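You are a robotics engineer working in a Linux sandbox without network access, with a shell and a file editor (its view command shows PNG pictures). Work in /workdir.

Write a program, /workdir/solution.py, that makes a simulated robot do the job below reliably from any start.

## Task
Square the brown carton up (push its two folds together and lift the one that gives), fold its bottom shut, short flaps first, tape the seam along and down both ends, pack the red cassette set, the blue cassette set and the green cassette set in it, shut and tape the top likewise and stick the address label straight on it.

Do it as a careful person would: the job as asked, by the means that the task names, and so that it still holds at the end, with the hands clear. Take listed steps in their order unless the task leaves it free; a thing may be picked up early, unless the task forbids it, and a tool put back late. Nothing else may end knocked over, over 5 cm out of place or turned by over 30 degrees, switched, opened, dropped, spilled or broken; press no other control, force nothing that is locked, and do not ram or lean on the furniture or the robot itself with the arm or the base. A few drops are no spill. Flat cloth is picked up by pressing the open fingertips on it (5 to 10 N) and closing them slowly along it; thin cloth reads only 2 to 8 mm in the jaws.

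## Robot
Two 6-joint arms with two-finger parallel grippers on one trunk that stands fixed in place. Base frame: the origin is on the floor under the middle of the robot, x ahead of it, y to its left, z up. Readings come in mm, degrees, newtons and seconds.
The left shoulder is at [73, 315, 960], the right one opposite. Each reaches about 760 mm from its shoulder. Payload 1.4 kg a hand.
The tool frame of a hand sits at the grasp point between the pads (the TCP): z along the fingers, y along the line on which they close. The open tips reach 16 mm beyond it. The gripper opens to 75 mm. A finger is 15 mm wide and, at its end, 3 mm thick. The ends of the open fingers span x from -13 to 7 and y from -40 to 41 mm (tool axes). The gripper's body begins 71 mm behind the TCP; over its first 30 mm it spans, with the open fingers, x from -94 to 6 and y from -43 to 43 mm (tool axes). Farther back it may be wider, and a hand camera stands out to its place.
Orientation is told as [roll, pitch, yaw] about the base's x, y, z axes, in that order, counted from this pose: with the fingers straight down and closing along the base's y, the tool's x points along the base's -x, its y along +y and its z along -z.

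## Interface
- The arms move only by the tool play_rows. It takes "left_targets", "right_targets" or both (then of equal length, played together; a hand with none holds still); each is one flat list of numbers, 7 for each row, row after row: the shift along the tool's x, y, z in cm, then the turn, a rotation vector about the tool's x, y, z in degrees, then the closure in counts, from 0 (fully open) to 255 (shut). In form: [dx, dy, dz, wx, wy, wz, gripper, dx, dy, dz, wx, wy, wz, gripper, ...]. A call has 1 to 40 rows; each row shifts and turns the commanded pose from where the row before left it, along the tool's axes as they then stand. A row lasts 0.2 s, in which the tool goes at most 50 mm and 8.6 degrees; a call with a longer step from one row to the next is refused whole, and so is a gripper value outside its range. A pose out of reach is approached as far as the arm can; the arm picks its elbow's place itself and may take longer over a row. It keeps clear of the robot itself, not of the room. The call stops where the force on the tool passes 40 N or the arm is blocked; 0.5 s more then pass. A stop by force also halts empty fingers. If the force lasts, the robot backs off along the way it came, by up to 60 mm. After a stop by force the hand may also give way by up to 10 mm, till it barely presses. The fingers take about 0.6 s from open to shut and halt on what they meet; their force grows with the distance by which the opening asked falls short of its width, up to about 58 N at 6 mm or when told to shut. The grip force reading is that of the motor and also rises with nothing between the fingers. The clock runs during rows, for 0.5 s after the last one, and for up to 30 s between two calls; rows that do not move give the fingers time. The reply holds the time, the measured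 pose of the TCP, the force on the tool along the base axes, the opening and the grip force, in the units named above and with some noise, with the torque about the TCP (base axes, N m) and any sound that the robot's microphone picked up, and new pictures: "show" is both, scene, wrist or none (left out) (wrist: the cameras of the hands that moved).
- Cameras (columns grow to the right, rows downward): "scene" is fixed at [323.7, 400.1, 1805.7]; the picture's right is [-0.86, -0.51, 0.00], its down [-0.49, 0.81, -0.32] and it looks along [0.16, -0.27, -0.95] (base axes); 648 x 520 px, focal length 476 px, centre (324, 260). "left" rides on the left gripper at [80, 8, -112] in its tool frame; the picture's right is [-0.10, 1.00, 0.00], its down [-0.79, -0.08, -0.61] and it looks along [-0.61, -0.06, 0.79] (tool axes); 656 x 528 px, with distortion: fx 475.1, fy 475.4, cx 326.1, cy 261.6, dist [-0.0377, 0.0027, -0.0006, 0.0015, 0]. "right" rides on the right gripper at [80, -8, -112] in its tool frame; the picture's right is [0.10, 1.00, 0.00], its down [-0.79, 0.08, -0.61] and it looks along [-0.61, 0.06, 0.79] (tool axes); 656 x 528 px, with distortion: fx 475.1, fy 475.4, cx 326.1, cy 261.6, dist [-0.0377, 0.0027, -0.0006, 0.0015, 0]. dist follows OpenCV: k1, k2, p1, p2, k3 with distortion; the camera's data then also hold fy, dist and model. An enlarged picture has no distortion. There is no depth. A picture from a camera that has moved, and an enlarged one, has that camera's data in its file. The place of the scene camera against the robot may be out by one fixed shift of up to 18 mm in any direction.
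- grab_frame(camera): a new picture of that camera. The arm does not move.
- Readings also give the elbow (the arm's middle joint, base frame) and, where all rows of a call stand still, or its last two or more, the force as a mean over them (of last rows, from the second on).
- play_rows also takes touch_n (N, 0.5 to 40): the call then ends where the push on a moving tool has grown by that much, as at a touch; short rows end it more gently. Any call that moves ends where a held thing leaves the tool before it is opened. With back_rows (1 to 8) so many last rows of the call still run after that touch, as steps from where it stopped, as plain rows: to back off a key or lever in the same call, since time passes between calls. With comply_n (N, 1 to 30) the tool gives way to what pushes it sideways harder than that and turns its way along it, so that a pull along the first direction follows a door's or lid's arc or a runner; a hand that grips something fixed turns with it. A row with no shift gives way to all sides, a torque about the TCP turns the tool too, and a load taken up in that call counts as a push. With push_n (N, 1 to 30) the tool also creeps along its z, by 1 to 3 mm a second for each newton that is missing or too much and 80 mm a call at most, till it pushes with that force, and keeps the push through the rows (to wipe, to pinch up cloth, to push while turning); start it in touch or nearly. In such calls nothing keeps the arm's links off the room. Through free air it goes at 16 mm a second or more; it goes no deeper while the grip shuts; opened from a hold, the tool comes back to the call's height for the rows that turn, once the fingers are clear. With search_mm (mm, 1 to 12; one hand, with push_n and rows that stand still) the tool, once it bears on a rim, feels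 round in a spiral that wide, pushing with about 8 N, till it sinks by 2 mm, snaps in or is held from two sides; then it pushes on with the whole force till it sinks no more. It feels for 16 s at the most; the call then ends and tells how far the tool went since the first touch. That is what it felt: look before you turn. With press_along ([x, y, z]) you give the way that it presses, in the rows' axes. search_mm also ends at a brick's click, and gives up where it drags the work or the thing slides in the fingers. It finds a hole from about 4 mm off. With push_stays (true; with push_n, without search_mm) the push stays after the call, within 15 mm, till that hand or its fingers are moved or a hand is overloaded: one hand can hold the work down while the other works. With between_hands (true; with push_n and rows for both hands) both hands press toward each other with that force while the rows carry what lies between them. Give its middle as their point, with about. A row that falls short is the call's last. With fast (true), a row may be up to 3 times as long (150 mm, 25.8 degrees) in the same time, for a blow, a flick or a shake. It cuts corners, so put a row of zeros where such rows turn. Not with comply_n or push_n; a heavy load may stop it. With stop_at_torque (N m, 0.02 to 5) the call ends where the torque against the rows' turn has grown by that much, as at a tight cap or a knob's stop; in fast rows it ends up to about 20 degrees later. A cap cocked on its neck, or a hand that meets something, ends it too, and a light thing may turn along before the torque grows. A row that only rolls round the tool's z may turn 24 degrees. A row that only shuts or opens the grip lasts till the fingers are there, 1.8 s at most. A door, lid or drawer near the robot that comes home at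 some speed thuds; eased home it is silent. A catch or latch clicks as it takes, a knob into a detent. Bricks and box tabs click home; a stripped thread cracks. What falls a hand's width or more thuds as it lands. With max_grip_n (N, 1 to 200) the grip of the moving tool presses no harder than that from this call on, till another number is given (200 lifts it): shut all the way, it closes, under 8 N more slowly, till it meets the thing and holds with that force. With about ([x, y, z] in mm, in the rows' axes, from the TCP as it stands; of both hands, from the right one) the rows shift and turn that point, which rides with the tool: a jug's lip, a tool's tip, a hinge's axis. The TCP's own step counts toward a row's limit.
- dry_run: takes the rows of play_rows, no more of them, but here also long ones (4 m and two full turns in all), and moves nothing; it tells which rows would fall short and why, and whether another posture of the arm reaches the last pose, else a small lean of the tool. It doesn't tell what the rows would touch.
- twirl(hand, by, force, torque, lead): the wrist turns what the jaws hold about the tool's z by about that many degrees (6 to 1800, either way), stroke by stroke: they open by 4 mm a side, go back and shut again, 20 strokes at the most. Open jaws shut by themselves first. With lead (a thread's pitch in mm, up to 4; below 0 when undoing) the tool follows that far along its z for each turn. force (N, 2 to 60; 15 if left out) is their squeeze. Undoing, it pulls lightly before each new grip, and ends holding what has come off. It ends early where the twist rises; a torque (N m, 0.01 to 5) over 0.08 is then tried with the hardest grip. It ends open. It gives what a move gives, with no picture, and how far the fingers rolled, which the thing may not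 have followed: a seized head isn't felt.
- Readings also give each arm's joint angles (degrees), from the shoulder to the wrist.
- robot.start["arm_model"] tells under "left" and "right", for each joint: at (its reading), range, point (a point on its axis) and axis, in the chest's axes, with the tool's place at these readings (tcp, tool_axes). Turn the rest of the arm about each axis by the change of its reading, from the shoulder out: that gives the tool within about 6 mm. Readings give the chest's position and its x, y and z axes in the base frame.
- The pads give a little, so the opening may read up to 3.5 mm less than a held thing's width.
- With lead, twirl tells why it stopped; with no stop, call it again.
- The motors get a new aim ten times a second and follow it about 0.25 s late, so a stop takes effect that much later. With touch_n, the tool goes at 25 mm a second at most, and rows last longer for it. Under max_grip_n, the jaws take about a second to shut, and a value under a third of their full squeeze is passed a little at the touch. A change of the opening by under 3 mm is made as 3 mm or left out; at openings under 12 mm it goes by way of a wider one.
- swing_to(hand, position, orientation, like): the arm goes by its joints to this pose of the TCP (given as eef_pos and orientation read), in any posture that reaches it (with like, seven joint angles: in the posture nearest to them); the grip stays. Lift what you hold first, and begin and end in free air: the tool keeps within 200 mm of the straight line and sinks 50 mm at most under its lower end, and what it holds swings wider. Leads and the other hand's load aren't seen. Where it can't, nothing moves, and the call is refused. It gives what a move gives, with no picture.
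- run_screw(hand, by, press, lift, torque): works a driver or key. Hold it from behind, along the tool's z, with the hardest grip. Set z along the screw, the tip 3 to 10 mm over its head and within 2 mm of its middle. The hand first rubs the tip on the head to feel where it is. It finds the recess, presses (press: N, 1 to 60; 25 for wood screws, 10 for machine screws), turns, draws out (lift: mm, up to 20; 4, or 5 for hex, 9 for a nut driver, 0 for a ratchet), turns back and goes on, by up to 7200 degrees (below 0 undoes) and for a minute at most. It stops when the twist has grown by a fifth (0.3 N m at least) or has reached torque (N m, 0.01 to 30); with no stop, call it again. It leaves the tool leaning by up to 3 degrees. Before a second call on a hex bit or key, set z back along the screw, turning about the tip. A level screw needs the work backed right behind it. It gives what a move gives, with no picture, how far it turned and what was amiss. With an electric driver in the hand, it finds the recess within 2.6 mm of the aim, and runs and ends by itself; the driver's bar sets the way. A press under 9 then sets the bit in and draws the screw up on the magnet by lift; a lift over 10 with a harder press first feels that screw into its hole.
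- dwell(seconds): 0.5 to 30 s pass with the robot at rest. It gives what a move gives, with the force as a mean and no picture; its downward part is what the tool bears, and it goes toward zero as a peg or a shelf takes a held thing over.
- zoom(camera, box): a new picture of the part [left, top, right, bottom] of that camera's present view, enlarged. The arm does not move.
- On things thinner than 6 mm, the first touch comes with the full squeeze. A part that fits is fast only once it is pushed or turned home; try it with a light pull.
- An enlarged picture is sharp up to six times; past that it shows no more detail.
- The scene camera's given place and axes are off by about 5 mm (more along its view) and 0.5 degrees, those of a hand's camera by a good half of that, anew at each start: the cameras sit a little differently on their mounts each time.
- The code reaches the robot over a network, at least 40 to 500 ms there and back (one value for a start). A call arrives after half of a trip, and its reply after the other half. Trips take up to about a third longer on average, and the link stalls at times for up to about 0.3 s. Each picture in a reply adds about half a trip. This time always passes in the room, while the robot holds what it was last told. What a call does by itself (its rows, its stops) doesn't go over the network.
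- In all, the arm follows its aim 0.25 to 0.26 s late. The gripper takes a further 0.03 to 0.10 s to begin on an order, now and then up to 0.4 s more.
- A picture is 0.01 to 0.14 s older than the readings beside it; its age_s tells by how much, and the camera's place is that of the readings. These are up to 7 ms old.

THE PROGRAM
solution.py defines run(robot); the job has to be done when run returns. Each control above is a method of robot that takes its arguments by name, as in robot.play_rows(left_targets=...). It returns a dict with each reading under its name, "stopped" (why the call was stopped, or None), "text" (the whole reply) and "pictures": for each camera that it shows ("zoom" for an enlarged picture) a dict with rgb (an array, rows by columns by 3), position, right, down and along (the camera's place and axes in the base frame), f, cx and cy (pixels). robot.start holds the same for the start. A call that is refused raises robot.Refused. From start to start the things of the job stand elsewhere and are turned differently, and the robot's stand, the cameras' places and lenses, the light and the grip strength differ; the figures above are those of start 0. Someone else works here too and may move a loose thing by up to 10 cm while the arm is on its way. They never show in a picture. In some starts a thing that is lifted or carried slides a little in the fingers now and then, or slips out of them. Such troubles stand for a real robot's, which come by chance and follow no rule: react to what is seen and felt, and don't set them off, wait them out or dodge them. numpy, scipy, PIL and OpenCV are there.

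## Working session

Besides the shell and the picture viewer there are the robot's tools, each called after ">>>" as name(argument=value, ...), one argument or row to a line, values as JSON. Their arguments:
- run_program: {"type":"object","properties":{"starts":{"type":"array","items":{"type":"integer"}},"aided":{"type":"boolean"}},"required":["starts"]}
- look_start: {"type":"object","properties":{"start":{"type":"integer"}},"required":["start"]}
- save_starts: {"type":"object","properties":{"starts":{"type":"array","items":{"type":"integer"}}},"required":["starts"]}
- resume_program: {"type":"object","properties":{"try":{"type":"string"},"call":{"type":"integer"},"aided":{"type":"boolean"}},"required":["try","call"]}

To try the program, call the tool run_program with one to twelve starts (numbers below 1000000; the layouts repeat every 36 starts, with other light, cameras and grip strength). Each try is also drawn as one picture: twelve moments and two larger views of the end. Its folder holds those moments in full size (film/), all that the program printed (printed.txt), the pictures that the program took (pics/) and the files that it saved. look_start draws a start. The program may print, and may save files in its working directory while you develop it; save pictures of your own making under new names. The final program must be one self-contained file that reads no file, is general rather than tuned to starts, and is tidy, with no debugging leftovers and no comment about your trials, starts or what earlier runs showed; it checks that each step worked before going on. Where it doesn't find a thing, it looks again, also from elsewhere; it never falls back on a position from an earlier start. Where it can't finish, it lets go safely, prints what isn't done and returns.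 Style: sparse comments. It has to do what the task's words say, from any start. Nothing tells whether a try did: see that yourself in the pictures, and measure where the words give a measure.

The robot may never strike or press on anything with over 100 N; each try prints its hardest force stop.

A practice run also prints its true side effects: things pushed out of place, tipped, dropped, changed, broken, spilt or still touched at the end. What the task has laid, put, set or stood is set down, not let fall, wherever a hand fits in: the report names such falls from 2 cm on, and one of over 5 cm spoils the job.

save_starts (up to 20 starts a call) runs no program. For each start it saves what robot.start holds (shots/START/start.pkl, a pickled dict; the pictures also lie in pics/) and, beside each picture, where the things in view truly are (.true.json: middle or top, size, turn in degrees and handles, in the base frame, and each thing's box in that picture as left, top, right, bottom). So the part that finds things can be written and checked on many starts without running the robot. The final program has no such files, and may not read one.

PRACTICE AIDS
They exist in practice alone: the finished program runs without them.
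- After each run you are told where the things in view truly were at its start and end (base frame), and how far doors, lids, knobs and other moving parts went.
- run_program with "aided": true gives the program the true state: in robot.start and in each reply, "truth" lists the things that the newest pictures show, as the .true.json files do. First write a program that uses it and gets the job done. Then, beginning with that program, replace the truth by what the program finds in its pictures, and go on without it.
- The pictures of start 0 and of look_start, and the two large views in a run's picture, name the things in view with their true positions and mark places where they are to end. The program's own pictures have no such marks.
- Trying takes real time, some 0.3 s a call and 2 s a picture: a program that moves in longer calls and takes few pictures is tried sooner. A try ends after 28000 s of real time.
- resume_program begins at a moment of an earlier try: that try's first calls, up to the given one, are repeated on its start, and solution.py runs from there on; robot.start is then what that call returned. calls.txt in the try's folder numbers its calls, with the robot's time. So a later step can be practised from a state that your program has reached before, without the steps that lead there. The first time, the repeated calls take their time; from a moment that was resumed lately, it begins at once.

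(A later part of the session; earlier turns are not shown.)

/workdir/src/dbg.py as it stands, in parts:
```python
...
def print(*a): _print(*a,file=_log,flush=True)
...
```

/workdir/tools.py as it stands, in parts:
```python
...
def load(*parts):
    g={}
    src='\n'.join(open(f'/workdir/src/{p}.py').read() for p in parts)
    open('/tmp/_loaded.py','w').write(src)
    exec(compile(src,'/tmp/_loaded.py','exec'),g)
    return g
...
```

```bash
cd /workdir; cat src/cam.py src/box.py src/steps.py src/shut.py src/tape.py
```

```text
class View:
    """A picture without distortion and the camera that took it."""

    def __init__(self, picture):
        self.rgb = np.ascontiguousarray(picture['rgb'])
        self.K = np.array([[picture['f'], 0, picture['cx'] - 0.5],
                           [0, picture.get('fy', picture['f']), picture['cy'] - 0.5], [0, 0, 1]])
        if picture.get('dist') is not None:
            self.rgb = cv2.undistort(self.rgb, self.K, np.array(picture['dist'], float))
        self.p = np.array(picture['position'], float)
        self.R = Rot.from_matrix(np.column_stack([picture[k] for k in ('right', 'down', 'along')])).as_matrix()
        self.size = self.rgb.shape[1::-1]

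    def project(self, points):
        d = (np.asarray(points, float) - self.p) @ self.R
        return d[..., :2] / np.maximum(d[..., 2:], 1.0) * self.K.diagonal()[:2] + self.K[:2, 2]

    def rays(self, pixels):
        xy = (np.asarray(pixels, float) - self.K[:2, 2]) / self.K.diagonal()[:2]
        return np.concatenate([xy, np.ones_like(xy[..., :1])], -1) @ self.R.T

    def on_level(self, pixels, z):
        d = self.rays(pixels)
        return self.p + d * (z - self.p[2]) / d[..., 2:]
LENGTH, WIDTH, DEPTH, FLAP = 200.0, 140.0, 96.0, 72.0
SHORT, LONG = [(0, 1), (0, -1)], [(1, 1), (1, -1)]


class Carton:
    """The squared carton: its middle, and axes along its length, across it and out of the end being worked on."""

    def __init__(self, middle, axes):
        self.middle = np.array(middle, float)
        self.axes = rot(Z, axes) if np.isscalar(axes) else axes

    def at(self, *local):
        return self.middle + self.axes @ vec(*local)

    def flap_axes(self, flap, angle):
        """Outward, along the crease and toward the free edge, for a flap (axis, sign) folded in by angle."""
        out, up = self.axes[:, flap[0]] * flap[1], self.axes[:, 2]
        crease = np.cross(up, out)
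        return rot(crease, -np.asarray(angle, float)) @ np.column_stack([out, crease, up])

    def on_flap(self, flap, angle, radius, along=0.0, off=0.0):
        axis, sign = flap
        hinge = self.middle + self.axes[:, axis] * sign * ((LENGTH, WIDTH)[axis] / 2 + 2) + self.axes[:, 2] * (44, 48)[axis]
        local = np.stack(np.broadcast_arrays(off, along, radius), -1)[..., None]
        return hinge + (self.flap_axes(flap, angle) @ local)[..., 0]

    def flap(self, flap, angle=0.0):
        size = 4, (WIDTH, LENGTH)[flap[0]], FLAP
        return Block(self.on_flap(flap, angle, FLAP / 2)[..., None, :], self.flap_axes(flap, angle), size)

    def body(self, above=0.0, below=FLAP):
        return Block(self.at(0, 0, (above - below) / 2), self.axes, (LENGTH + 8, WIDTH + 8, DEPTH + above + below))

    def walls(self):
        return [Block(self.on_flap(f, 0, -60), self.flap_axes(f, 0), (4, (WIDTH, LENGTH)[f[0]], 120)) for f in SHORT + LONG]
def tumble(a, box, across, span, rest, spot, blocks):
    """Takes the carton between both hands, turns its near side up and sets it down at spot."""
    turn = rot(across, 90)
    high = TABLE + 20 + norm(vec(*np.sort(box.body(FLAP, FLAP).size * (1 - np.abs(across @ box.axes)))[1:])) / 2
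    start, end = (box.middle, box.axes), (vec(*spot[:2], TABLE + rest), turn @ box.axes)
    up = [(vec(*p[:2], high), R) for p, R in (start, end)]
    track = [start] + glide(start, up[0], 20) + glide(*up, 20, 6) + glide(up[1], end, 12)
    middles, turns = np.array([p for p, _ in track]), np.array([R @ box.axes.T for _, R in track])
    ahead, plans = np.cross(across, Z), {}
    for side in SIDES:
        inward = across * SIGN[side]
        grips = [frame(inward * sin(b) + cos(b) * (ahead * sin(f) - Z * cos(f)), s * (ahead * cos(f) + Z * sin(f)))
                 for b in (45, 50, 55, 60) for f in range(40, 91, 10) for s in (1, -1)]
        Rs = turns @ np.array(grips)[:, None]
        ps = middles - inward * (span / 2 + 4) - Rs @ TIP
        slab = Block(vec(*box.middle[:2], high), frame(Z, across), (300, span, 300))
        score = a.score(side, ps, Rs, 50, blocks, [slab], other=False)
        best = np.argmax(score)
        print(side, score[best], best)
        plans[side] = ps[best], Rs[best], inward
    for side, (ps, Rs, inward) in plans.items():
        a.closure[side] = 85
        a.travel(side, ps[0] - inward * 35, Rs[0], blocks + [box.body(FLAP, FLAP)])
    a.play({s: glide(a.aim[s], (ps[0], Rs[0]), 12) for s, (ps, Rs, _) in plans.items()})
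    held = {s: [braced(s, p + inward * 2, R, inward * 8) for p, R in zip(ps, Rs)] for s, (ps, Rs, inward) in plans.items()}
    a.play({s: glide(a.aim[s], held[s][0], 3) for s in SIDES}, show='scene')
    print('squeeze', *ang(a.reply), [(a.lag(s), a.force(s)) for s in SIDES])
    n = len(track)
    for part in (slice(1, n // 2), slice(n // 2, n)):
        a.play({s: held[s][part] for s in SIDES}, show='scene')
        print('turn', *ang(a.reply), [(a.lag(s), a.force(s)) for s in SIDES])
    a.play({s: glide(a.aim[s], (ps[-1] - inward * 8, Rs[-1]), 5) + [(ps[-1] - inward * 35, Rs[-1])]
            for s, (ps, Rs, inward) in plans.items()}, show='scene')
    print('down', *ang(a.reply))
    return Carton(*end)


CASSETTE = vec(112, 37, 72)


def cassette_balls(local, turn):
    """Balls round a cassette set, in the tool's axes, for a grip at local with tool axes turn."""
    centres = (np.array(list(itertools.product((-40, 0, 40), (0,), (-18, 18)))) - local) @ turn
    return np.column_stack([centres, np.full(6, 24)])


def carry_cassette(a, thing, goals, blocks, hover=110.0):
    """Picks a cassette set up from above and sets it down at the best of the goals (middle, yaw)."""
    local = vec(0, 0, 20)
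    grips = np.array([frame(vec(sin(t), 0, -cos(t)), Y * s) for t in (0, -15, 15, -30, 30) for s in (1, -1)])
    rise = np.outer((0, 50, hover), Z)

    def scores(middle, axes):
        Rs = np.repeat((axes @ grips)[:, None], 3, 1)
        return a.score('left', middle + axes @ local + rise + 0 * Rs[..., 0], Rs, 60, blocks)

    table = np.minimum(scores(thing.middle, thing.axes), [scores(p, rot(Z, yaw)) for p, yaw in goals])
    g, k = np.unravel_index(np.argmax(table - 2 * np.abs(grips[:, 0, 2]) - 0.2 * np.arange(len(goals))[:, None]), table.shape)
    print('cassette', table[g, k], goals[g], k)
    p, R = thing.middle + thing.axes @ local, thing.axes @ grips[k]
    a.closure['left'] = 50
    a.travel('left', p + Z * 60, R, blocks + [thing])
    a.move('left', p, speed=15)
    print(a.grip('left', 0, max_grip_n=20))
    a.shift('left', Z * hover)
    a.load['left'] = cassette_balls(local, grips[k])
    goal = Block(goals[g][0], goals[g][1], CASSETTE)
    p, R = goal.middle + goal.axes @ local, goal.axes @ grips[k]
    a.travel('left', p + Z * hover, R, blocks)
    a.play({'left': glide(a.aim['left'], (p + Z * 12, R)) + glide((p + Z * 12, R), (p - Z, R), 5)})
    a.load['left'] = None
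    a.grip('left', 55)
    a.shift('left', Z * 70)
    return goal


def slide_flat(a, now, goal, blocks):
    """Presses on the flat carton with both hands and slides it from pose now toward pose goal."""
    track = [now] + glide(now, goal, 15, 4)
    P, A = np.array([t[0] for t in track]), np.array([t[1] for t in track])
    plans = {}
    for side, u in (('left', -70), ('right', 210)):
        Rs = hands(range(-60, 61, 30), (10, 25), range(-90, 91, 45))
        tips = P + A @ vec(u, 0, 12)
        ps = tips - (Rs @ TIP)[:, None]
        score = a.score(side, ps, np.repeat(Rs[:, None], len(P), 1), 0, blocks, other=False)
        best = np.argmax(score + 3 * Rs[:, 2, 2] * -1)
        plans[side] = tips, Rs[best]
        a.closure[side] = 255
        a.travel(side, ps[best, 0] + Z * 25, Rs[best], blocks)
    paths = {}
    for side, (tips, R) in plans.items():
        a.shift(side, -Z * 12)
        level = a.feel(side, -Z, 25)[2] + 2
        paths[side] = [braced(side, vec(*t[:2], level - 2) - R @ TIP, R, -Z * 8) for t in tips]
        a.move(side, *paths[side][0], speed=5)
    a.play({s: p + [p[-1]] for s, p in paths.items()})
    print([(a.lag(s), a.force(s)) for s in SIDES])
    a.play({s: glide(a.aim[s], (a.aim[s][0] + Z * 50, a.aim[s][1]), 15) for s in SIDES}, show='scene')


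def open_carton(a, c, u, blocks):
    v = np.cross(Z, u)
    at = lambda uu, vv, z=0.0: c + u * (uu - 100) + v * vv + Z * z
    lean = lambda t: hand(bearing(v), t, 90)
    flat = Block(at(170, 0, 6), bearing(u), (340, 240, 12))
    a.closure = {s: 255 for s in SIDES}
    a.travel('left', at(115, -135, 40) - lean(22) @ TIP, lean(22), blocks + [flat])
    a.shift('left', -Z * 24, speed=15)
    level = a.feel('left', -Z, 25)[2] - TABLE + 2
    for vv in (-135, -123):
        a.move('left', at(115, vv, level + 5.5) - lean(22) @ TIP, speed=6)
        a.settle('left', at(115, vv, level + 5.5), mask=Z)
    a.shift('left', v * 12, speed=4)
    a.feel('left', -Z, 12, step=3)
    tip = a.point('left')
    a.move('left', *braced('left', tip + Z * 2 - lean(42) @ TIP, lean(42), -Z * 12), turn=3, about=TIP)
    R = hand(bearing(-u) - 30, 45, 70)
    a.travel('right', at(365, 0, 40) - R @ TIP, R, blocks + [flat])
    a.shift('right', -Z * 24, speed=15)
    level = a.feel('right', -Z, 25, step=4)[2] - TABLE + 1
    arc = lambda t: at(200, 0, level - 1) + (u * cos(t) + Z * sin(t)) * np.interp(t, [2, 30, 90], [134, 126, 110]) + (u * sin(t) - Z * cos(t)) * 4
    a.move('right', at(365, 0, level) - R @ TIP)
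    a.move('right', at(334, 0, level) - R @ TIP, speed=8)
    a.play({'right': [(arc(t) - R @ TIP, R) for t in np.arange(4, 41, 3)]}, show='scene'); print(*ang(a.reply))
    over = hand(bearing(-u) - 20, 40, 20)
    turn = glide((arc(40), R), (arc(40), over), steps=14)
    a.play({'right': [(arc(t) - T @ TIP, T) for t, (_, T) in zip(np.linspace(44, 100, 14), turn)]}, show='scene'); print(*ang(a.reply))
    a.play({'right': [(arc(t) - over @ TIP, over) for t in [*np.arange(105, 146, 5), *[145] * 8]]}, show='scene'); print(*ang(a.reply), a.force('right'))
    a.play({'right': [(arc(t) - over @ TIP, over) for t in np.arange(140, 59, -8)]}, show='scene'); print(*ang(a.reply))
    a.shift('left', Z * 12 - v * 8, speed=5)
    a.shift('left', Z * 30 - v * 30)


def best_pair(a, plans, width, count=8):
    """Of each hand's (score, positions, axes), the best two paths on which the arms stay apart."""
    tops = {s: np.argsort(-plans[s][0])[:count] for s in SIDES}
    balls = {s: arm_balls(s, inverse(s, plans[s][1][i], plans[s][2][i])[0][:, ::-max(1, plans[s][1].shape[1] // 6)], width[s]) for s, i in tops.items()}
    apart = np.array([gap_between(b, balls['right']).min(-1) for b in balls['left']])
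    left, right = (plans[s][0][tops[s]] for s in SIDES)
    total = np.minimum(np.minimum.outer(left, right), (apart - 12) / 2) + 0.05 * np.add.outer(left, right)
    best = np.unravel_index(np.argmax(total), total.shape)
    print('pair', total[best], left[best[0]], right[best[1]], apart[best])
    return {s: (plans[s][1][tops[s][i]], plans[s][2][tops[s][i]]) for s, i in zip(SIDES, best)}


def stand_up(a, box, spot, blocks):
    """Pinches the upper bottom flap of the lying carton, turns it up and sets the carton down lengthwise at spot."""
    level = box.axes[:, 0] * np.sign(box.axes[1, 0])
    flap, flaps = (1, np.sign(box.axes[2, 1])), [(i, s) for i in (0, 1) for s in (1, -1)]
    options = []
    for side, bend in itertools.product(SIDES, (25, 35)):
        swing = -wrap(bearing(level) - 90, 180) - 90 * SIGN[side]
        track = []
        for t in np.linspace(0, 1, 25):
            pitch, on = 90 * min(1, 1.6 * t), np.clip(1.5 * t - 0.4, 0, 1)
            middle = box.middle + (spot - box.middle) * on
            middle[2] = TABLE + 74 * cos(pitch) + 120 * sin(pitch) + 25 * min(1, 4 * t)
            track.append((Carton(middle, rot(Z, swing * on) @ rot(level, pitch) @ box.axes), min(0, pitch - bend)))
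        ps, Rs = [], []
        for along, lean, flip in itertools.product((-50, -25, 0, 25, 50), range(-50, 51, 10), (1, -1)):
            ps.append([c.on_flap(flap, b, 44, along) for c, b in track])
            Rs.append([c.flap_axes(flap, b) @ rot(X, 180 + lean) @ rot(Z, 90 * flip) for c, b in track])
        ps, Rs = np.array(ps), np.array(Rs)
        near = ps[:, :1] - np.outer((0, 30, 60), (1, 1, 1)) * Rs[:, :1, :, 2]
        score = np.minimum(a.score(side, ps[:, ::2], Rs[:, ::2], 10, blocks, other=False),
                           a.score(side, near, np.repeat(Rs[:, :1], 3, 1), 75, blocks + [box.flap(f, 0) for f in flaps if f != flap], other=False) + 3)
        best = np.argmax(score)
        print(side, bend, score[best], np.unravel_index(best, (5, 11, 2)), (score > 5).sum())
        options.append((score[best], side, ps[best], Rs[best], track[-1][0]))
    _, side, ps, Rs, goal = max(options, key=lambda o: o[0])
    why(side, ps, Rs, blocks)
    around = blocks + [box.body(FLAP, FLAP)]
    a.park(OTHER[side], around)
    a.closure[side] = 0
    a.travel(side, ps[0] - Rs[0][:, 2] * 70, Rs[0], around)
    a.move(side, ps[0], Rs[0], speed=15)
    a.grip(side, 0, max_grip_n=30, show='scene')
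    print('pinch', *ang(a.reply), a.opening(side), a.lag(side), a.force(side))
    for i in range(0, 24, 8):
        a.play({side: [t for j in range(i, i + 8) for t in glide((ps[j], Rs[j]), (ps[j + 1], Rs[j + 1]))]}, show='scene')
        print('turn', *ang(a.reply), a.lag(side), a.force(side))
    for i in range(3):
        a.shift(side, -Z * 9, speed=5, show='scene')
        print('lower', *ang(a.reply), a.lag(side), a.force(side))
    a.grip(side, 40)
    a.shift(side, -a.aim[side][1][:, 2] * 60, show='scene')
    print('down', *ang(a.reply))


def sheared(box, angle, sign):
    """Middle of the long wall on the side sign when the walls meet at angle."""
    return box.at(sign * 70 * cos(angle), sign * (70 * sin(angle) + 2), 0)


def square_and_place(a, box, angle, goal, blocks, far=140):
    """Pinches both long flaps, shears the tube past square and back, and slides it to goal."""
    way = glide((box.middle, box.axes), (goal.middle, goal.axes), 20, 5)
    angles = [*np.arange(angle + 5, far, 5), far, *np.arange(far - 5, 89, -5)] if far else []
    track = [(box, angle)] + [(Carton(*w), angle) for w in way] + [(goal, t) for t in angles]
    plans = {}
    for side in SIDES:
        grips = [(vec(along, 0, 94), frame(vec(sin(t), 0, -cos(t)), Y * s))
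                 for along in (-50, -25, 0, 25, 50) for t in range(-10, 51, 10) for s in (1, -1)]
        ps = np.array([[sheared(c, t, -SIGN[side]) + c.axes @ p for c, t in track] for p, _ in grips])
        Rs = np.array([[c.axes @ R for c, _ in track] for _, R in grips])
        near = ps[:, :1] - np.outer((0, 30, 60), (1, 1, 1)) * Rs[:, :1, :, 2]
        score = np.minimum(a.score(side, ps[:, ::2], Rs[:, ::2], 10, blocks, other=False),
                           a.score(side, near, np.repeat(Rs[:, :1], 3, 1), 50, blocks + [box.flap(f) for f in SHORT], other=False))
        plans[side] = score - [abs(p[0]) / 50 for p, _ in grips], ps, Rs
    plans = best_pair(a, plans, dict.fromkeys(SIDES, 10))
    a.closure = {s: 85 for s in SIDES}
    a.travel_both({s: (ps[0] - Rs[0][:, 2] * 65, Rs[0]) for s, (ps, Rs) in plans.items()}, blocks + [box.body(FLAP)])
    a.play({s: glide(a.aim[s], (ps[0], Rs[0]), 15) + [(ps[0], Rs[0], 255)] for s, (ps, Rs) in plans.items()}, max_grip_n=30)
    a.play({s: list(zip(ps, Rs)) for s, (ps, Rs) in plans.items()})
    a.play({s: [(ps[-1], Rs[-1], 130)] + glide(a.aim[s], (ps[-1] - Rs[-1][:, 2] * 65, Rs[-1]), 15) for s, (ps, Rs) in plans.items()}, show='scene')
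    print('placed', *ang(a.reply))


POKES = hands(range(-180, 180, 20), (15, 30, 42, 55), range(-180, 180, 30))


def fold_plans(a, box, flaps, angles, radius, blocks, along):
    plans = {}
    for side, flap in flaps.items():
        ps = box.on_flap(flap, angles, radius, along[side], 5 + 17 * (angles == angles[0])) - (POKES @ TIP)[:, None]
        Rs = np.repeat(POKES[:, None], len(angles), 1)
        plans[side] = a.score(side, ps, Rs, 0, blocks, [box.flap(flap, angles), box.body()], other=False), ps, Rs
    return {s: Rs[0] for s, (_, Rs) in best_pair(a, plans, 0, 60).items()}
CREASE = 160.0, 330.0


def fold_tips(box, flap, angles, radius, along):
    """Where a fingertip bears on a flap at these angles, and the force that it takes."""
    angles = np.asarray(angles, float)
    push = -box.flap_axes(flap, angles)[..., 0] * (CREASE[flap[0]] / radius * np.clip(angles / 15, 0, 1))[:, None]
    return box.on_flap(flap, angles, radius, along, 4), push


def tip_path(side, tips, forces, Rs, at=TIP):
    return [braced(side, t - R @ at, R, f, at) for t, f, R in zip(tips, forces, np.broadcast_to(Rs, (len(tips), 3, 3)))]


def tip_plan(a, side, tips, Rs, blocks, touched, width=0, at=TIP, other=False):
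    Rs = np.repeat(Rs[:, None], len(tips), 1) if Rs.ndim == 3 else Rs
    ps = tips - Rs @ at
    return a.score(side, ps, Rs, width, blocks, touched, other), ps, Rs


def best_of(plan, tag=''):
    i = np.argmax(plan[0])
    print(tag, 'best', plan[0][i], (plan[0] > 6).sum(), 'z', plan[2][i, 0, :, 2].round(2).tolist(), 'x', plan[2][i, 0, :, 0].round(2).tolist())
    return plan[2][i, 0]


def shut_flaps(a, box, blocks):
    near, far, first, second = (0, -1), (0, 1), (1, 1), (1, -1)
    length, across = box.axes[:, 0], box.axes[:, 1]
    upright = [box.flap(f) for f in LONG]
    lead = vec(25, 30, 35, 40, 45, 50, 55, 60, 65, 70, 80, 90, 100, 100, 100, 100)
    trail = vec(25, 30, 35, 40, 45, 48, 51, 54, 56, 58, 60, 62, 65, 76, 87, 97)
    finger = vec(0, -39, 16)
    spread = rot(length, np.interp(trail, (0, 97), (35, 17))) @ frame(-Z, -length)
    lt, lf = fold_tips(box, near, lead, 42, 28)
    rt, rf = fold_tips(box, far, trail, 62, -25)
    plans = {'left': tip_plan(a, 'left', lt, POKES, blocks + upright, [box.flap(near, lead), box.body()]),
             'right': tip_plan(a, 'right', rt, spread[None], blocks + upright, [], 75, finger)}
    print('right', plans['right'][0], spread[-1, :, 2])
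    R = best_pair(a, plans, {'left': 0, 'right': 75}, 200)['left'][1][0]
    print(R[:, 2], R[:, 0])
    a.closure = {'left': 255, 'right': 0}
    paths = {'left': tip_path('left', lt, lf, R), 'right': tip_path('right', rt, rf, spread, finger)}
    a.travel_both({s: p[0] for s, p in paths.items()}, blocks + [box.body()] + upright + [box.flap(f, 48) for f in SHORT])
    for part in (slice(0, 7), slice(7, 13), slice(13, 16)):
        a.play({s: p[part] for s, p in paths.items()}, show='scene'); st(a, 'short')
    print('right tip', (a.point('right') - box.middle) @ box.axes)
    a.play({'left': glide(a.aim['left'], (lt[-1] + Z * 25 - length * 10 - R @ TIP, R), 8)}, show='scene'); st(a, 'released')

    angles = vec(-18, -8, 0, 10, 20, 30, 40, 50, 60)
    lt, lf = fold_tips(box, first, np.r_[angles, 70, 80, 92], 55, 30)
    R = best_of(tip_plan(a, 'left', lt[:9], POKES, blocks + [box.flap(second)], [box.flap(first, angles), box.body()], other=True), 'L1')
    path = tip_path('left', lt, lf, R)
    a.travel('left', *path[0], blocks + upright + [box.body()])
    for part in (slice(0, 5), slice(5, 9)):
        a.play({'left': path[part]}, show='scene'); st(a, 'L1')
    a.shift('right', Z * 25 - across * 3, speed=8)
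    a.shift('right', Z * 75 - across * 15, show='scene'); st(a, 'right off')
    a.play({'left': path[9:]}, show='scene'); st(a, 'L1')

    angles = vec(-18, -8, 0, 10, 20, 30, 40, 50, 60, 70, 80, 92)
    rt, rf = fold_tips(box, second, angles, 50, 10)
    R = best_of(tip_plan(a, 'right', rt, POKES, blocks, [box.flap(second, angles), box.body()], other=True), 'L2')
    path = tip_path('right', rt, rf, R)
    a.closure['right'] = 255
    a.travel('right', *path[0], blocks + [box.flap(second), box.body()])
    for part in (slice(0, 7), slice(7, 12)):
        a.play({'right': path[part]}, show='scene'); st(a, 'L2')


def pinch_fold(a, side, box, flap, alongs, leans, far, blocks, others, then=None):
    """Pinches an upright flap and turns it in about its crease."""
    angles = np.linspace(0, far, 11)
    grips = list(itertools.product(alongs, (42, 50), leans, (90, -90)))
    ps = np.array([box.on_flap(flap, angles, radius, along) for along, radius, _, _ in grips])
    Rs = np.array([box.flap_axes(flap, angles) @ rot(X, 180 - lean) @ rot(Z, roll) for _, _, lean, roll in grips])
    near = ps[:, :1] - np.outer((0, 30, 60), (1, 1, 1)) * Rs[:, :1, :, 2]
    score = np.minimum(a.score(side, ps[:, ::2], Rs[:, ::2], 6, blocks + others, [box.body()]),
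                       a.score(side, near, np.repeat(Rs[:, :1], 3, 1), 40, blocks + others + [box.body()]))
    best = np.argmax(score)
    print('pinch', side, flap, grips[best], score[best], (score > 6).sum())
    ps, Rs = ps[best], Rs[best]
    a.grip(side, 40)
    a.travel(side, near[best, -1], Rs[0], blocks + others + [box.body(), box.flap(flap)])
    a.move(side, ps[0], speed=15)
    a.grip(side, 0, max_grip_n=30, show='scene'); st(a, 'pinch')
    path = [braced(side, p, R, -Z * 2, np.zeros(3)) for p, R in zip(ps, Rs)]
    for part in (slice(0, 4), slice(4, 11)):
        a.play({side: path[part]}, show='scene'); st(a, 'fold'); print('   T', a.reply[side + '_wrist_torque'])
    if then:
        then()
    a.play({side: list(zip(ps[9:5:-1], Rs[9:5:-1]))})
    a.grip(side, 25)
    a.shift(side, -Rs[6][:, 2] * 60, speed=15, show='scene'); st(a, 'out')
ROLLER = 12.0
GUN_BALLS = np.array([(0, 0, z, 13) for z in (-16, 0, 16)] + [(x, 36, 0, 15) for x in (-170, -225, -255, -282)]
                     + [(-99 + 28 * cos(t), 59 + 28 * sin(t), 0, 30) for t in range(0, 360, 45)]
                     + [(-25, 20, 0, 28), (-50, 30, 0, 28), (-145, 70, -20, 12)])


def gun_grip(back, slant, flip):
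    """The tool's pose in the gun's frame: origin in the roller, x toward the nose, y toward the roll."""
    return vec(-back, 36, 0), frame(vec(sin(slant), 0, -cos(slant)), Y * flip)


def gun_pose(box, along, height, tilt, side=0.0):
    """The gun upright over the seam with its handle raised by tilt."""
    length = box.axes[:, 0]
    return box.at(along, side, DEPTH / 2 + 1.5 + height), np.column_stack([length, Z, np.cross(length, Z)]) @ rot(Z, -tilt)


def holding(pose, grip):
    return pose[0] + pose[1] @ grip[0], pose[1] @ grip[1]
```

```bash
cd /workdir; cat src/dbg.py src/x4.py src/x5.py mk.sh log.sh fake.py show.py; cat t2.py
```

```text
np.set_printoptions(precision=1,suppress=True,linewidth=200)
import pickle
_log=open('log.txt','w')
_print=print
def print(*a): _print(*a,file=_log,flush=True)
def rep(a,k,tag=''):
    p,R=a.pose(k); cp,cR=a.aim[k]
    print(tag,k[0],'t',a.reply['time'],'p',p,'e',p-cp,'re',rotvec(R@cR.T),'F',a.force(k),'T',a.reply[k+'_wrist_torque'],'op',a.opening(k),(a.reply['stopped'] or '')[:70])
def truth(r,*names):
    for t in r.get('truth',[]):
        if any(n in t['name'] for n in names): print('  ',t['name'].replace('brown carton','bc'),{k:v for k,v in t.items() if k in('centre','yaw','tilt','now')})
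def angles(r):
    print('  ',' '.join(t['name'].replace('brown carton ','').replace(' flap','').replace(' ','-')+':%d'%t['now'] for t in r.get('truth',[]) if 'now' in t),[(t['centre'],t['yaw'],t['tilt']) for t in r.get('truth',[]) if t['name']=='brown carton'])
def proj(pic,P):
    d=np.array(P)-pic['position']; z=d@pic['along']
    return vec(pic['cx']+pic['f']*(d@pic['right'])/z,pic['cy']+pic['f']*(d@pic['down'])/z),z
def zoomat(robot,P,size,cam='scene',pic=None):
    pic=pic or robot.start.get('pictures',{}).get(cam) or robot.grab_frame(camera=cam)['pictures'][cam]
    (u,v),z=proj(pic,P); h=min(size/2*pic['f']/z,255); H,W=pic['rgb'].shape[:2]
    u=np.clip(u,h,W-h); v=np.clip(v,h*.8,H-h*.8)
    return robot.zoom(camera=cam,box=[int(u-h),int(v-h*.8),int(u+h),int(v+h*.8)])

def true_blocks(things):
    return [Block(t['centre'],t['yaw'],t['size']) for t in things if t['name'] in('cassette set','label feeder','red tape gun','leaflet')]
def torq(a,k):
    q=a.joints(k); J=jacobian(k,q)
    tau=J[:3].T@a.force(k)/1000*57.3+J[3:].T@np.array(a.reply[k+'_wrist_torque'])
    print('   dq',q-a.posture(k),'tau',np.array2string(tau,precision=2))
def wall(r):
    return [(t['name'][13:],t['now']) for t in r.get('truth',[]) if 'wall' in t['name']][:1],[(t['centre'],t['tilt']) for t in r.get('truth',[]) if t['name']=='brown carton']
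def ang(r):
    d={t['name'].replace('brown carton ',''):t['now'] for t in r.get('truth',[]) if 'now' in t}
    w=[min(v,180-v) if False else (v if k[0] in 'lr' else 180-v) for k,v in d.items() if 'wall' in k]
    f=' '.join(k[0].upper()+k.split()[1][0]+':%d'%round(v) for k,v in sorted(d.items(),key=lambda kv:kv[0].split()[1]+kv[0]) if 'flap' in k and abs(v)>=1)
    return 'W',w[0] if w else None,f,[(t['centre'],t['yaw'],t['tilt']) for t in r.get('truth',[]) if t['name']=='brown carton']
def go(a,spec,look=False,tag='',speed=20,turn=5,rest=0,**kw):
    paths={}
    gs={s:braced(s,t-R@TIP,R,np.array(F,float)*np.ones(3)) for s,(t,R,F) in spec.items()}
    n=max(len(glide(a.aim[s],g,speed,turn,TIP)) for s,g in gs.items())
    paths={s:glide(a.aim[s],g,about=TIP,steps=n)+[g]*rest for s,g in gs.items()}
    a.play(paths,**({'show':'scene'} if look else {}),**kw)
    if look or tag!='': print(tag,*(ang(a.reply) if look else ()),*[('F',a.force(s).round(),'e',(a.pose(s)[0]+a.pose(s)[1]@TIP-t).round().tolist(),int(norm(rotvec(a.pose(s)[1]@R.T)))) for s,(t,R,F) in spec.items()],a.reply['stopped'] or '')
def watch(a,s,T,azs,B,els=(10,15,20,25,30,35,40,50),ds=(170,210,250,300,350)):
    best=None
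    for az in azs:
      for el in els:
        for d in ds:
          for off in(8,15,22):
            cam=T-d*(heading(az)*cos(el)-Z*sin(el)); R=hand(az,90-(el-off)-37.6,0)
            p=cam-R@vec(80,-8*SIGN[s],-112)
            if best is not None and el+d/20>=best[0]: continue
            if a.score(s,p[None,None],R[None,None],a.width(s),B)[0]>8: best=(el+d/20,p,R,az,el,d,off)
    print('watch',best[3:]); a.travel(s,best[1],best[2],B,show='wrist')
    return a.reply['pictures'][s]
def pick(a,side,tips,Rs,blocks,touched=(),width=0,other=True,at=TIP,bonus=0):
    tips=np.array(tips,float); p=tips[None]-(Rs@at)[:,None]; RR=np.broadcast_to(Rs[:,None],p.shape+(3,))
    s=a.score(side,p,RR,width,blocks,touched,other); i=int(np.argmax(s+bonus)); print('pick',side,i,'score',round(s[i],1),'ok',int((s>5).sum()),'of',len(s),'z',Rs[i][:,2].round(2).tolist(),'x',Rs[i][:,0].round(2).tolist())
    return Rs[i]
OB=[Block((334,405,776),-81,(112,37,72)),Block((346,222,776),174,(112,37,72)),Block((508,344,776),-116,(112,37,72)),Block((325,-416,777),-71,(120,140,76)),Block((538,-452,769),-99,(307,125,58)),Block((754,-14,873),-98,(420,193,265))]
def pivots(r):
    for t in r.get('truth',[]):
        if 'pivot' in t: print('   ',t['name'][13:],'c',t['centre'],'piv',t['pivot'],'ax',t['axis'],t['now'])
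def look(a,tag=''):
    r=a.robot.grab_frame(camera='scene'); print(tag,*ang(r)); return r
def front(r):
    for t in r.get('truth',[]):
        if t['name']=='brown carton': return vec(*t['centre'][:2],740),t['yaw']
def why(side,ps,Rs,blocks,width=10,step=3):
    q,room=inverse(side,ps,Rs); b=arm_balls(side,q,width); g=gap(b,blocks); gb=gap(b[...,4:,:],ROBOT_BODY)
    for i in list(range(0,len(ps)-1,step))+[len(ps)-1]: print('   ',side[0],i,ps[i].round().astype(int).tolist(),'q',q[i].round().astype(int).tolist(),'room',int(room[i]),'gap',int(g[i]),int(gb[i]))
def true_box(robot,up=1,yaw=-35,r=None):
    r=r or robot.grab_frame(camera='scene'); T={t['name'].replace('brown carton','').strip():t for t in r.get('truth',[])}
    if '' not in T or robot.__class__.__name__=='Fake': return None
    c=np.array(T['']['centre']); y=T['']['yaw']; y=yaw+wrap(y-yaw,180); n=heading(y+90)
    others=[np.array(t['centre']) for k,t in T.items() if 'wall' in k or 'inside' in k and 'centre' in t]
    if 'back wall' in T: c=(c+T['back wall']['centre'])/2
    else: c=c+n*72*np.sign((np.mean(others,0)-c)@n)
    print('box',c,y); return Carton(c,y)
def st(a,tag=''): print(tag,*ang(a.reply),*[(s[0],a.lag(s).round().astype(int).tolist(),a.force(s).round().astype(int).tolist()) for s in SIDES])
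def run(robot):
    a=Arms(robot); flat=Block((489,1,746),-88,(340,240,14))
    C=OB[:3]; F=OB[3:]+[TABLE_TOP]; C[1]=Block((346,212,776),174,CASSETTE)
    a.park('right',C+F+[flat])
    for i,p in((1,(420,520)),(2,(500,500))):
        C[i]=carry_cassette(a,C[i],[(vec(*p,776),y) for y in(90,-90)],[c for j,c in enumerate(C) if j!=i]+F+[flat])
    B=C+F
    slide_flat(a,(vec(487,71,740),rot(Z,-88)),(vec(470,0,740),rot(Z,-110)),B); print(*ang(a.reply))
    slide_flat(a,(vec(470,0,740),rot(Z,-110)),(vec(470,20,740),rot(Z,-90)),B); print(*ang(a.reply))
    c,yaw=front(a.reply) or (vec(470,20,740),-90); u=heading(yaw)
    a.park('right',B)
    open_carton(a,c,u,B)
    c,yaw=front(robot.grab_frame(camera='scene')) or (c+vec(8,14,0),yaw); u=heading(yaw)
    box=Carton(c+Z*72+u*8,np.column_stack([u,Z,-np.cross(Z,u)]))
    box=tumble(a,box,-u,200,120,vec(470,0),B)
    pivots(a.reply); zoomat(robot,box.middle,450)
def run(robot):
    a=Arms(robot); B=[OB[0],Block((419,514,776),90,CASSETTE),Block((496,496,776),90,CASSETTE)]+OB[3:]+[TABLE_TOP]
    box=true_box(robot) or Carton((472,-33,859),-37)
    length, across = box.axes[:, 0], box.axes[:, 1]
    first,second=(1,1),(1,-1)
    pin=lambda t:(box.on_flap(first,t,50,75),box.flap_axes(first,t)@rot(X,100)@rot(Z,-90))
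    if robot.__class__.__name__=='Fake':
        a.closure['left']=255; a.travel('left',*pin(70),B)
    a.move('left',*braced('left',*pin(56),-Z*2,np.zeros(3)))
    angles = vec(-18, -8, 0, 7, 15, 22, 30, 40, 50, 60, 70, 80, 92)
    rt, rf = fold_tips(box, second, angles, 60, -62)
    R = best_of(tip_plan(a, 'right', rt, hands(bearing(across)+vec(0,15,30),(30,42),(0,)), B, [box.flap(second, angles), box.body()], other=True), 'L2')
    rp = tip_path('right', rt, rf, R)
    lp=[braced('left',*pin(56),-Z*2-f*vec(1,1,0),np.zeros(3)) for f in rf]
    a.grip('right',0)
    a.travel('right', *rp[0], B + [box.flap(second), box.body()])
    for part in (slice(0,5),slice(5, 7),slice(7,10), slice(10, 13)):
        a.play({'right': rp[part],'left':lp[part]}, show='scene'); st(a, 'L2'); print('  tips',a.point('right')-rt[part][-1],a.pose('left')[0]-pin(56)[0])
    a.play({'left':[pin(45),pin(35)]})
    a.grip('left',25); a.shift('left',-a.aim['left'][1][:,2]*60,show='scene'); st(a,'out')
    a.play({'right':[(t-R@TIP,R) for t in rt[:5:-1]]},show='scene'); st(a,'off')
    a.shift('right',Z*40); a.park('right',B+[box.body(60)])
    box=true_box(robot) or box; look(a)
    length, across = box.axes[:, 0], box.axes[:, 1]
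    tips=np.array([box.at(-20,y,h) for y,h in((8,130),(8,100),(6,85),(3,70),(0,60),(0,54),(0,51))]); lf=-Z*vec(0,0,4,8,10,10,10)[:,None]
    Rs=np.array([frame(length*sin(t)-Z*cos(t),across) for t in (35,45)])
    R=best_of(tip_plan(a,'left',tips,Rs,B,[box.body()],75,other=True),'hold')
    path=tip_path('left',tips,lf,R)
    a.grip('left',75); a.travel('left',*path[0],B+[box.body(),box.flap(first,30),box.flap(second,48)],show='wrist')
    for part in(slice(0,4),slice(4,7)): a.play({'left':path[part]},show='both'); st(a,'hold')
    print('tip',(a.point('left')-box.middle)@box.axes)
    zoomat(robot,box.middle+Z*50,350)
    gun=(vec(538,-452,769)+rot(Z,-99)@vec(142,-51,0),rot(Z,-99)); g=gun_grip(178,18,-1); p,R=holding(gun,g)
    a.closure['right']=70; a.travel('right',p+Z*70,R,B+[box.body()])
    a.move('right',p,speed=15,show='wrist'); print('grip',a.grip('right',0,max_grip_n=200))
    a.shift('right',Z*30,speed=8)
    a.shift('right',Z*120,speed=15,rest=3,show='both'); rep(a,'right'); truth(a.reply,'gun')
#!/bin/bash
cd /workdir; for f in "$@"; do cat src/$f.py; echo; echo; done > solution.py; python3 -m py_compile solution.py
#!/bin/bash
cd /workdir; d=$(ls -dt runs/* | head -1); echo $d; tail -${1:-60} $d/log.txt | sed 's/array//g; s/np.float64//g; s/[][(),]/ /g; s/  */ /g' | cut -c1-${2:-190}
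# kinematic dry run of solution.py: reports rows out of reach
import os,sys,pickle,copy
import numpy as np
g={}; exec(compile(open('/workdir/solution.py').read(),'solution.py','exec'),g)
g['to_rpy']=lambda R: g['Rot'].from_matrix(R@g['DOWN']).as_euler('xyz',degrees=True)
class Fake:
    class Refused(Exception): pass
    def __init__(s,arg):
        s.start=pickle.load(open(f'/workdir/shots/{arg}/start.pkl','rb')); s.r=copy.copy(s.start); s.n=0
        if len(sys.argv)>2: s.start=s.r=pickle.load(open(sys.argv[2],'rb'))
        if os.environ.get('PARK'):
            for k in g['SIDES']:
                q=np.array([-40,-5,88,75,90,0.]); p,R,_=g['forward'](k,q); s.r[k+'_eef_pos']=list(p); s.r[k+'_orientation']=list(g['to_rpy'](R)); s.r[k+'_joint angles']=list(np.insert(q,2,0))
            s.start=s.r
        s.P={k:(np.array(s.r[k+'_eef_pos']),g['from_rpy'](s.r[k+'_orientation'])) for k in g['SIDES']}
    def play_rows(s,**kw):
        s.n+=1
        for k in g['SIDES']:
            rows=kw.get(k+'_targets')
            if not rows: continue
            p,R=s.P[k]; worst=(99,)
            for i,r in enumerate(np.reshape(rows,(-1,7))):
                if np.linalg.norm(r[:3])>5 or np.linalg.norm(r[3:6])>8.6: print('!!LONG',s.n,k,i,r)
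                p=p+R@r[:3]*10; R=R@g['from_rotvec'](r[3:6]); q,room=g['inverse'](k,p,R)
                if room<worst[0]: worst=(room,i,p.round(),q.round())
            if worst[0]<2: print('!!REACH call',s.n,k,worst)
            s.P[k]=(p,R); s.r=dict(s.r); s.r[k+'_eef_pos']=list(p); s.r[k+'_orientation']=list(g['to_rpy'](R)); s.r[k+'_joint angles']=list(np.insert(q,2,0))
        return s.r
    def __getattr__(s,n): return lambda **k: s.r
g['ang']=lambda r:(0,9)
for n in('st','rep','angles','truth','torq','pivots','look'): g[n]=lambda *a,**k:None
g['wall']=lambda r:([('x',20)],0)
g['zoomat']=lambda *a,**k:None
def _feel(s,side,way,far,step=5,at=g['TIP']):
    s.shift(side,way*far*.6); return s.point(side,at)-way*-2
g['Arms'].feel=_feel
g['front']=lambda r:None
g['run'](Fake(sys.argv[1]))
from tools import *
# show.py COLS W suffix:index ... : brightened montage of pictures of the newest run (index from the end)
d=sorted(glob.glob('runs/*'))[-1] if not os.environ.get('RUN') else glob.glob('runs/'+os.environ['RUN']+'*')[0]; ims=[]
for k in sys.argv[3:]:
    kind,_,idx=k.partition(':'); fs=sorted(glob.glob(f'{d}/pics/*_{kind}.png'),key=lambda f:int(os.path.basename(f).split('_')[0]))
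    fs=[fs[-int(i)] for i in idx.split(',')] if idx and idx[0]!='l' else fs[-int(idx[1:] or 99):]
    for f in fs:
        im=(255*(np.array(Image.open(f).convert('RGB'))/255.)**.7).astype(np.uint8); cv2.putText(im,os.path.basename(f)[:-4],(4,22),0,.8,(255,255,0),2); ims.append(im)
grid(ims,int(sys.argv[1]),int(sys.argv[2]))
from ex import *
exec(open('/workdir/src/tape.py').read())
def sc(side,p,R,width,blocks,touched=(),other=None,load=None):
    q,room=inverse(side,p,R); s=np.minimum(room.min(-1),20); ok=s>0
    if ok.any():
        b=arm_balls(side,q[ok],width,load)
        c=[s[ok],gap(b,blocks).min(-1),gap(b[...,4:,:],ROBOT_BODY).min(-1),gap(arm_balls(side,q[ok],width,tips=False),touched).min(-1)+6]
        if other is not None: c.append(gap_between(b[:,:3],other).min(-1)-4)
        s[ok]=np.minimum.reduce(c)
    return s
def pf(side,box,flap,alongs,leans,far,others,other=None):
    an=np.array([0,20,40,(40+far)/2,far]); grips=list(itertools.product(alongs,(40,50),leans,(90,-90)))
    ps=np.array([box.on_flap(flap,an,r,al) for al,r,_,_ in grips]); Rs=np.array([box.flap_axes(flap,an)@rot(X,180-l)@rot(Z,ro) for _,_,l,ro in grips])
    s=sc(side,ps,Rs,6,[TABLE_TOP]+others,[box.body()],other)
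    s=np.minimum(s,inverse(side,ps[:,0]-Rs[:,0,:,2]*50,Rs[:,0])[1]); i=s.argmax(); return s[i],grips[i]
def straddle(box):
    length=box.axes[:,0]; trail=vec(15,55,97); S=rot(length,np.interp(trail,(0,97),(35,17)))@frame(-Z,-length)
    p=fold_tips(box,(0,1),trail,62,-25)[0]-S@vec(0,-39,16); q,room=inverse('right',p,S); return room.min(),arm_balls('right',q[-1],75)
def tape(box):
    P=[gun_pose(box,*k) for k in((135,-40,80),(116,12,80),(0,12,65),(-116,12,35),(-116,-45,35),(-116,-45,55))]
    H=[holding(p,gun_grip(178,18,-1)) for p in P]; return inverse('right',np.array([h[0] for h in H]),np.array([h[1] for h in H]))[1].min()
if __name__=='__main__':
  for yaw in(-20,-35,-50,-65):
   for x in(400,440,480):
    out=[]
    for y in(-60,0):
      for top in(859,788):
        box=Carton((x,y,top),yaw); room,rb=straddle(box)
        l1=[pf('left',box,(1,1),(78,88),range(55,91,5),far,[box.flap((1,-1))],rb)[0] for far in(50,70)]
        l2=pf('left',box,(1,-1),(-60,-78,-88),range(-90,-19,10),70,[box.flap((1,1),38)])[0]
        out.append('W%3d L1%4d%4d L2%4d T%3d'%(room,*l1,l2,tape(box)))
    print(yaw,x,' | '.join(out))
```

```bash
cd /workdir; ls runs/031_start13/pics | head -30; ls runs/045_start13/pics | tail -12; tail -8 runs/045_start13/log.txt | cut -c1-600; python3 - <<'E'
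import json
t=json.load(open('/workdir/shots/13/pics/000_scene.true.json'))
for x in (t if isinstance(t,list) else t.get('things',t)): print(x)
E
```

```text
000_left.json
000_left.png
000_right.json
000_right.png
000_scene.json
000_scene.png
001_right.json
001_right.png
002_right.json
002_right.png
004_zoom.json
004_zoom.png
005_right.json
005_right.png
007_zoom.json
007_zoom.png
008_right.json
008_right.png
199_left.json
199_left.png
199_scene.json
199_scene.png
200_zoom.json
200_zoom.png
202_right.json
202_right.png
205_right.json
205_right.png
205_scene.json
205_scene.png
 W 90.4 Bb:38 Fb:47 Lb:86 Rb:87 Bt:3 [([438.0, -81.0, 859.0], -37.0, 90)]
hold best 15.0 2 z [0.46, -0.35, -0.82] x [-0.65, 0.49, -0.57]
hold W 90.3 Bb:82 Fb:88 Lb:90 Ft:2 [([438.0, -82.0, 859.0], -37.0, 90)] ('l', [-14, 14, -3], [-1, 1, 16]) ('r', [-1, 0, -4], [1, 0, 0])
hold W 90.4 Bb:87 Fb:90 Lb:90 Ft:4 [([436.0, -84.0, 859.0], -37.0, 90)] ('l', [-16, 16, -13], [-5, 6, 30]) ('r', [-1, 0, -4], [0, 0, 0])
tip [-20.4  -2.8  47. ]
grip 21.7
 r t 310.2 p [ 532.6 -408.6  913.7] e [ 3.8  5.5 -5.3] re [ 2.2 -0.8 -0.1] F [-3.5  0.2 -4.7] T [0.24, -0.08, -0.02] op 21.7 
   red tape gun {'centre': [546.0, -446.0, 911.0], 'yaw': -98.0, 'tilt': 4}
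{'name': 'brown carton', 'centre': [487.0, 71.0, 742.0], 'size': [200.0, 96.0, 4.0], 'yaw': -88.0, 'tilt': 0, 'foot_top_z': [740.0, 743.0]}
{'name': 'cassette set', 'centre': [334.0, 405.0, 776.0], 'size': [112.0, 37.0, 72.0], 'yaw': -81.0, 'tilt': 0, 'foot_top_z': [740.0, 812.0], 'box': [240, 355, 263, 401]}
{'name': 'brown carton inside', 'top': [444.0, 70.0, 813.0], 'size': [188.0, 128.0], 'yaw': -88.0}
{'name': 'cassette set', 'centre': [346.0, 212.0, 776.0], 'size': [112.0, 37.0, 72.0], 'yaw': 174.0, 'tilt': 0, 'foot_top_z': [740.0, 812.0]}
{'name': 'cassette set', 'centre': [508.0, 344.0, 776.0], 'size': [112.0, 37.0, 72.0], 'yaw': -116.0, 'tilt': 0, 'foot_top_z': [740.0, 812.0], 'box': [179, 321, 223, 360]}
{'name': 'address label', 'centre': [305.0, -424.0, 815.0], 'size': [76.0, 114.0, 0.0], 'yaw': -71.0, 'tilt': 0, 'foot_top_z': [814.0, 816.0], 'box': [321, 100, 359, 125]}
{'name': 'brown carton back bottom flap', 'centre': [408.0, -72.0, 751.0], 'handles': [[382.0, -105.0, 751.0]], 'moves': 'turns', 'axis': [0.04, -1.0, 0.0], 'pivot': [444.0, -70.0, 751.0], 'now': 0.0, 'shut_open': [90.0, 0.0], 'box': [258, 230, 283, 249]}
{'name': 'brown carton front bottom flap', 'centre': [403.0, 68.0, 742.0], 'handles': [[374.0, 100.0, 742.0]], 'moves': 'turns', 'axis': [-0.04, 1.0, 0.0], 'pivot': [438.0, 70.0, 742.0], 'now': 0.0, 'shut_open': [90.0, 0.0], 'box': [258, 237, 284, 284]}
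{'name': 'brown carton left bottom flap', 'centre': [406.0, 98.0, 748.0], 'handles': [[379.0, 75.0, 749.0]], 'moves': 'turns', 'axis': [0.04, -1.0, 0.03], 'pivot': [441.0, 100.0, 748.0], 'now': 0.0, 'shut_open': [90.0, 0.0], 'box': [251, 246, 278, 283]}
{'name': 'brown carton back wall', 'centre': [492.0, -68.0, 751.0], 'moves': 'turns', 'axis': [-1.0, -0.04, 0.0], 'pivot': [496.0, -168.0, 749.0], 'now': 178.0, 'shut_open': [90.0, 0.0], 'box': [227, 177, 266, 245]}
{'name': 'brown carton left wall', 'centre': [485.0, 102.0, 748.0], 'moves': 'turns', 'axis': [-1.0, -0.04, 0.0], 'pivot': [488.0, 32.0, 749.0], 'now': 2.0, 'shut_open': [90.0, 0.0], 'box': [224, 238, 257, 272]}
{'name': 'brown carton back top flap', 'centre': [576.0, -65.0, 751.0], 'handles': [[603.0, -64.0, 751.0]], 'moves': 'turns', 'axis': [-0.04, 1.0, 0.0], 'pivot': [540.0, -67.0, 751.0], 'now': 0.0, 'shut_open': [90.0, 0.0], 'box': [206, 173, 244, 237]}
{'name': 'brown carton front top flap', 'centre': [570.0, 75.0, 742.0], 'handles': [[598.0, 76.0, 742.0]], 'moves': 'turns', 'axis': [0.04, -1.0, 0.0], 'pivot': [535.0, 73.0, 742.0], 'now': 0.0, 'shut_open': [90.0, 0.0], 'box': [194, 232, 228, 276]}
{'name': 'brown carton left top flap', 'centre': [565.0, 105.0, 748.0], 'handles': [[593.0, 106.0, 748.0]], 'moves': 'turns', 'axis': [-0.04, 1.0, -0.03], 'pivot': [530.0, 103.0, 748.0], 'now': 0.0, 'shut_open': [90.0, 0.0], 'box': [195, 234, 228, 277]}
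{'name': 'label feeder', 'centre': [330.0, -416.0, 777.0], 'size': [120.0, 118.0, 75.0], 'yaw': -71.0, 'tilt': 0, 'foot_top_z': [740.0, 815.0], 'box': [311, 95, 350, 143]}
```

```bash
cd /workdir; python3 mont.py 3 640 runs/031_start13/pics/004_zoom.png runs/031_start13/pics/007_zoom.png runs/031_start13/pics/008_right.png runs/045_start13/pics/205_right.png runs/045_start13/pics/205_scene.png runs/045_start13/pics/199_left.png; cat mont.py; cat runs/045_start13/printed.txt | head
```

```text
import sys
from PIL import Image, ImageDraw
def mont(files,cols,out='/tmp/m.png',w=None):
    ims=[Image.open(f).convert('RGB') for f in files]
    if w: ims=[i.resize((w,int(i.height*w/i.width)),Image.LANCZOS) for i in ims]
    W=max(i.width for i in ims);H=max(i.height for i in ims)
    rows=(len(ims)+cols-1)//cols
    m=Image.new('RGB',(W*cols,H*rows))
    for k,i in enumerate(ims):
        ImageDraw.Draw(i).text((3,3),files[k].split('/')[-1],fill=(255,255,0))
        m.paste(i,(W*(k%cols),H*(k//cols)))
    m.save(out)
if __name__=='__main__':
    mont(sys.argv[3:],int(sys.argv[1]),w=int(sys.argv[2]) or None)
```

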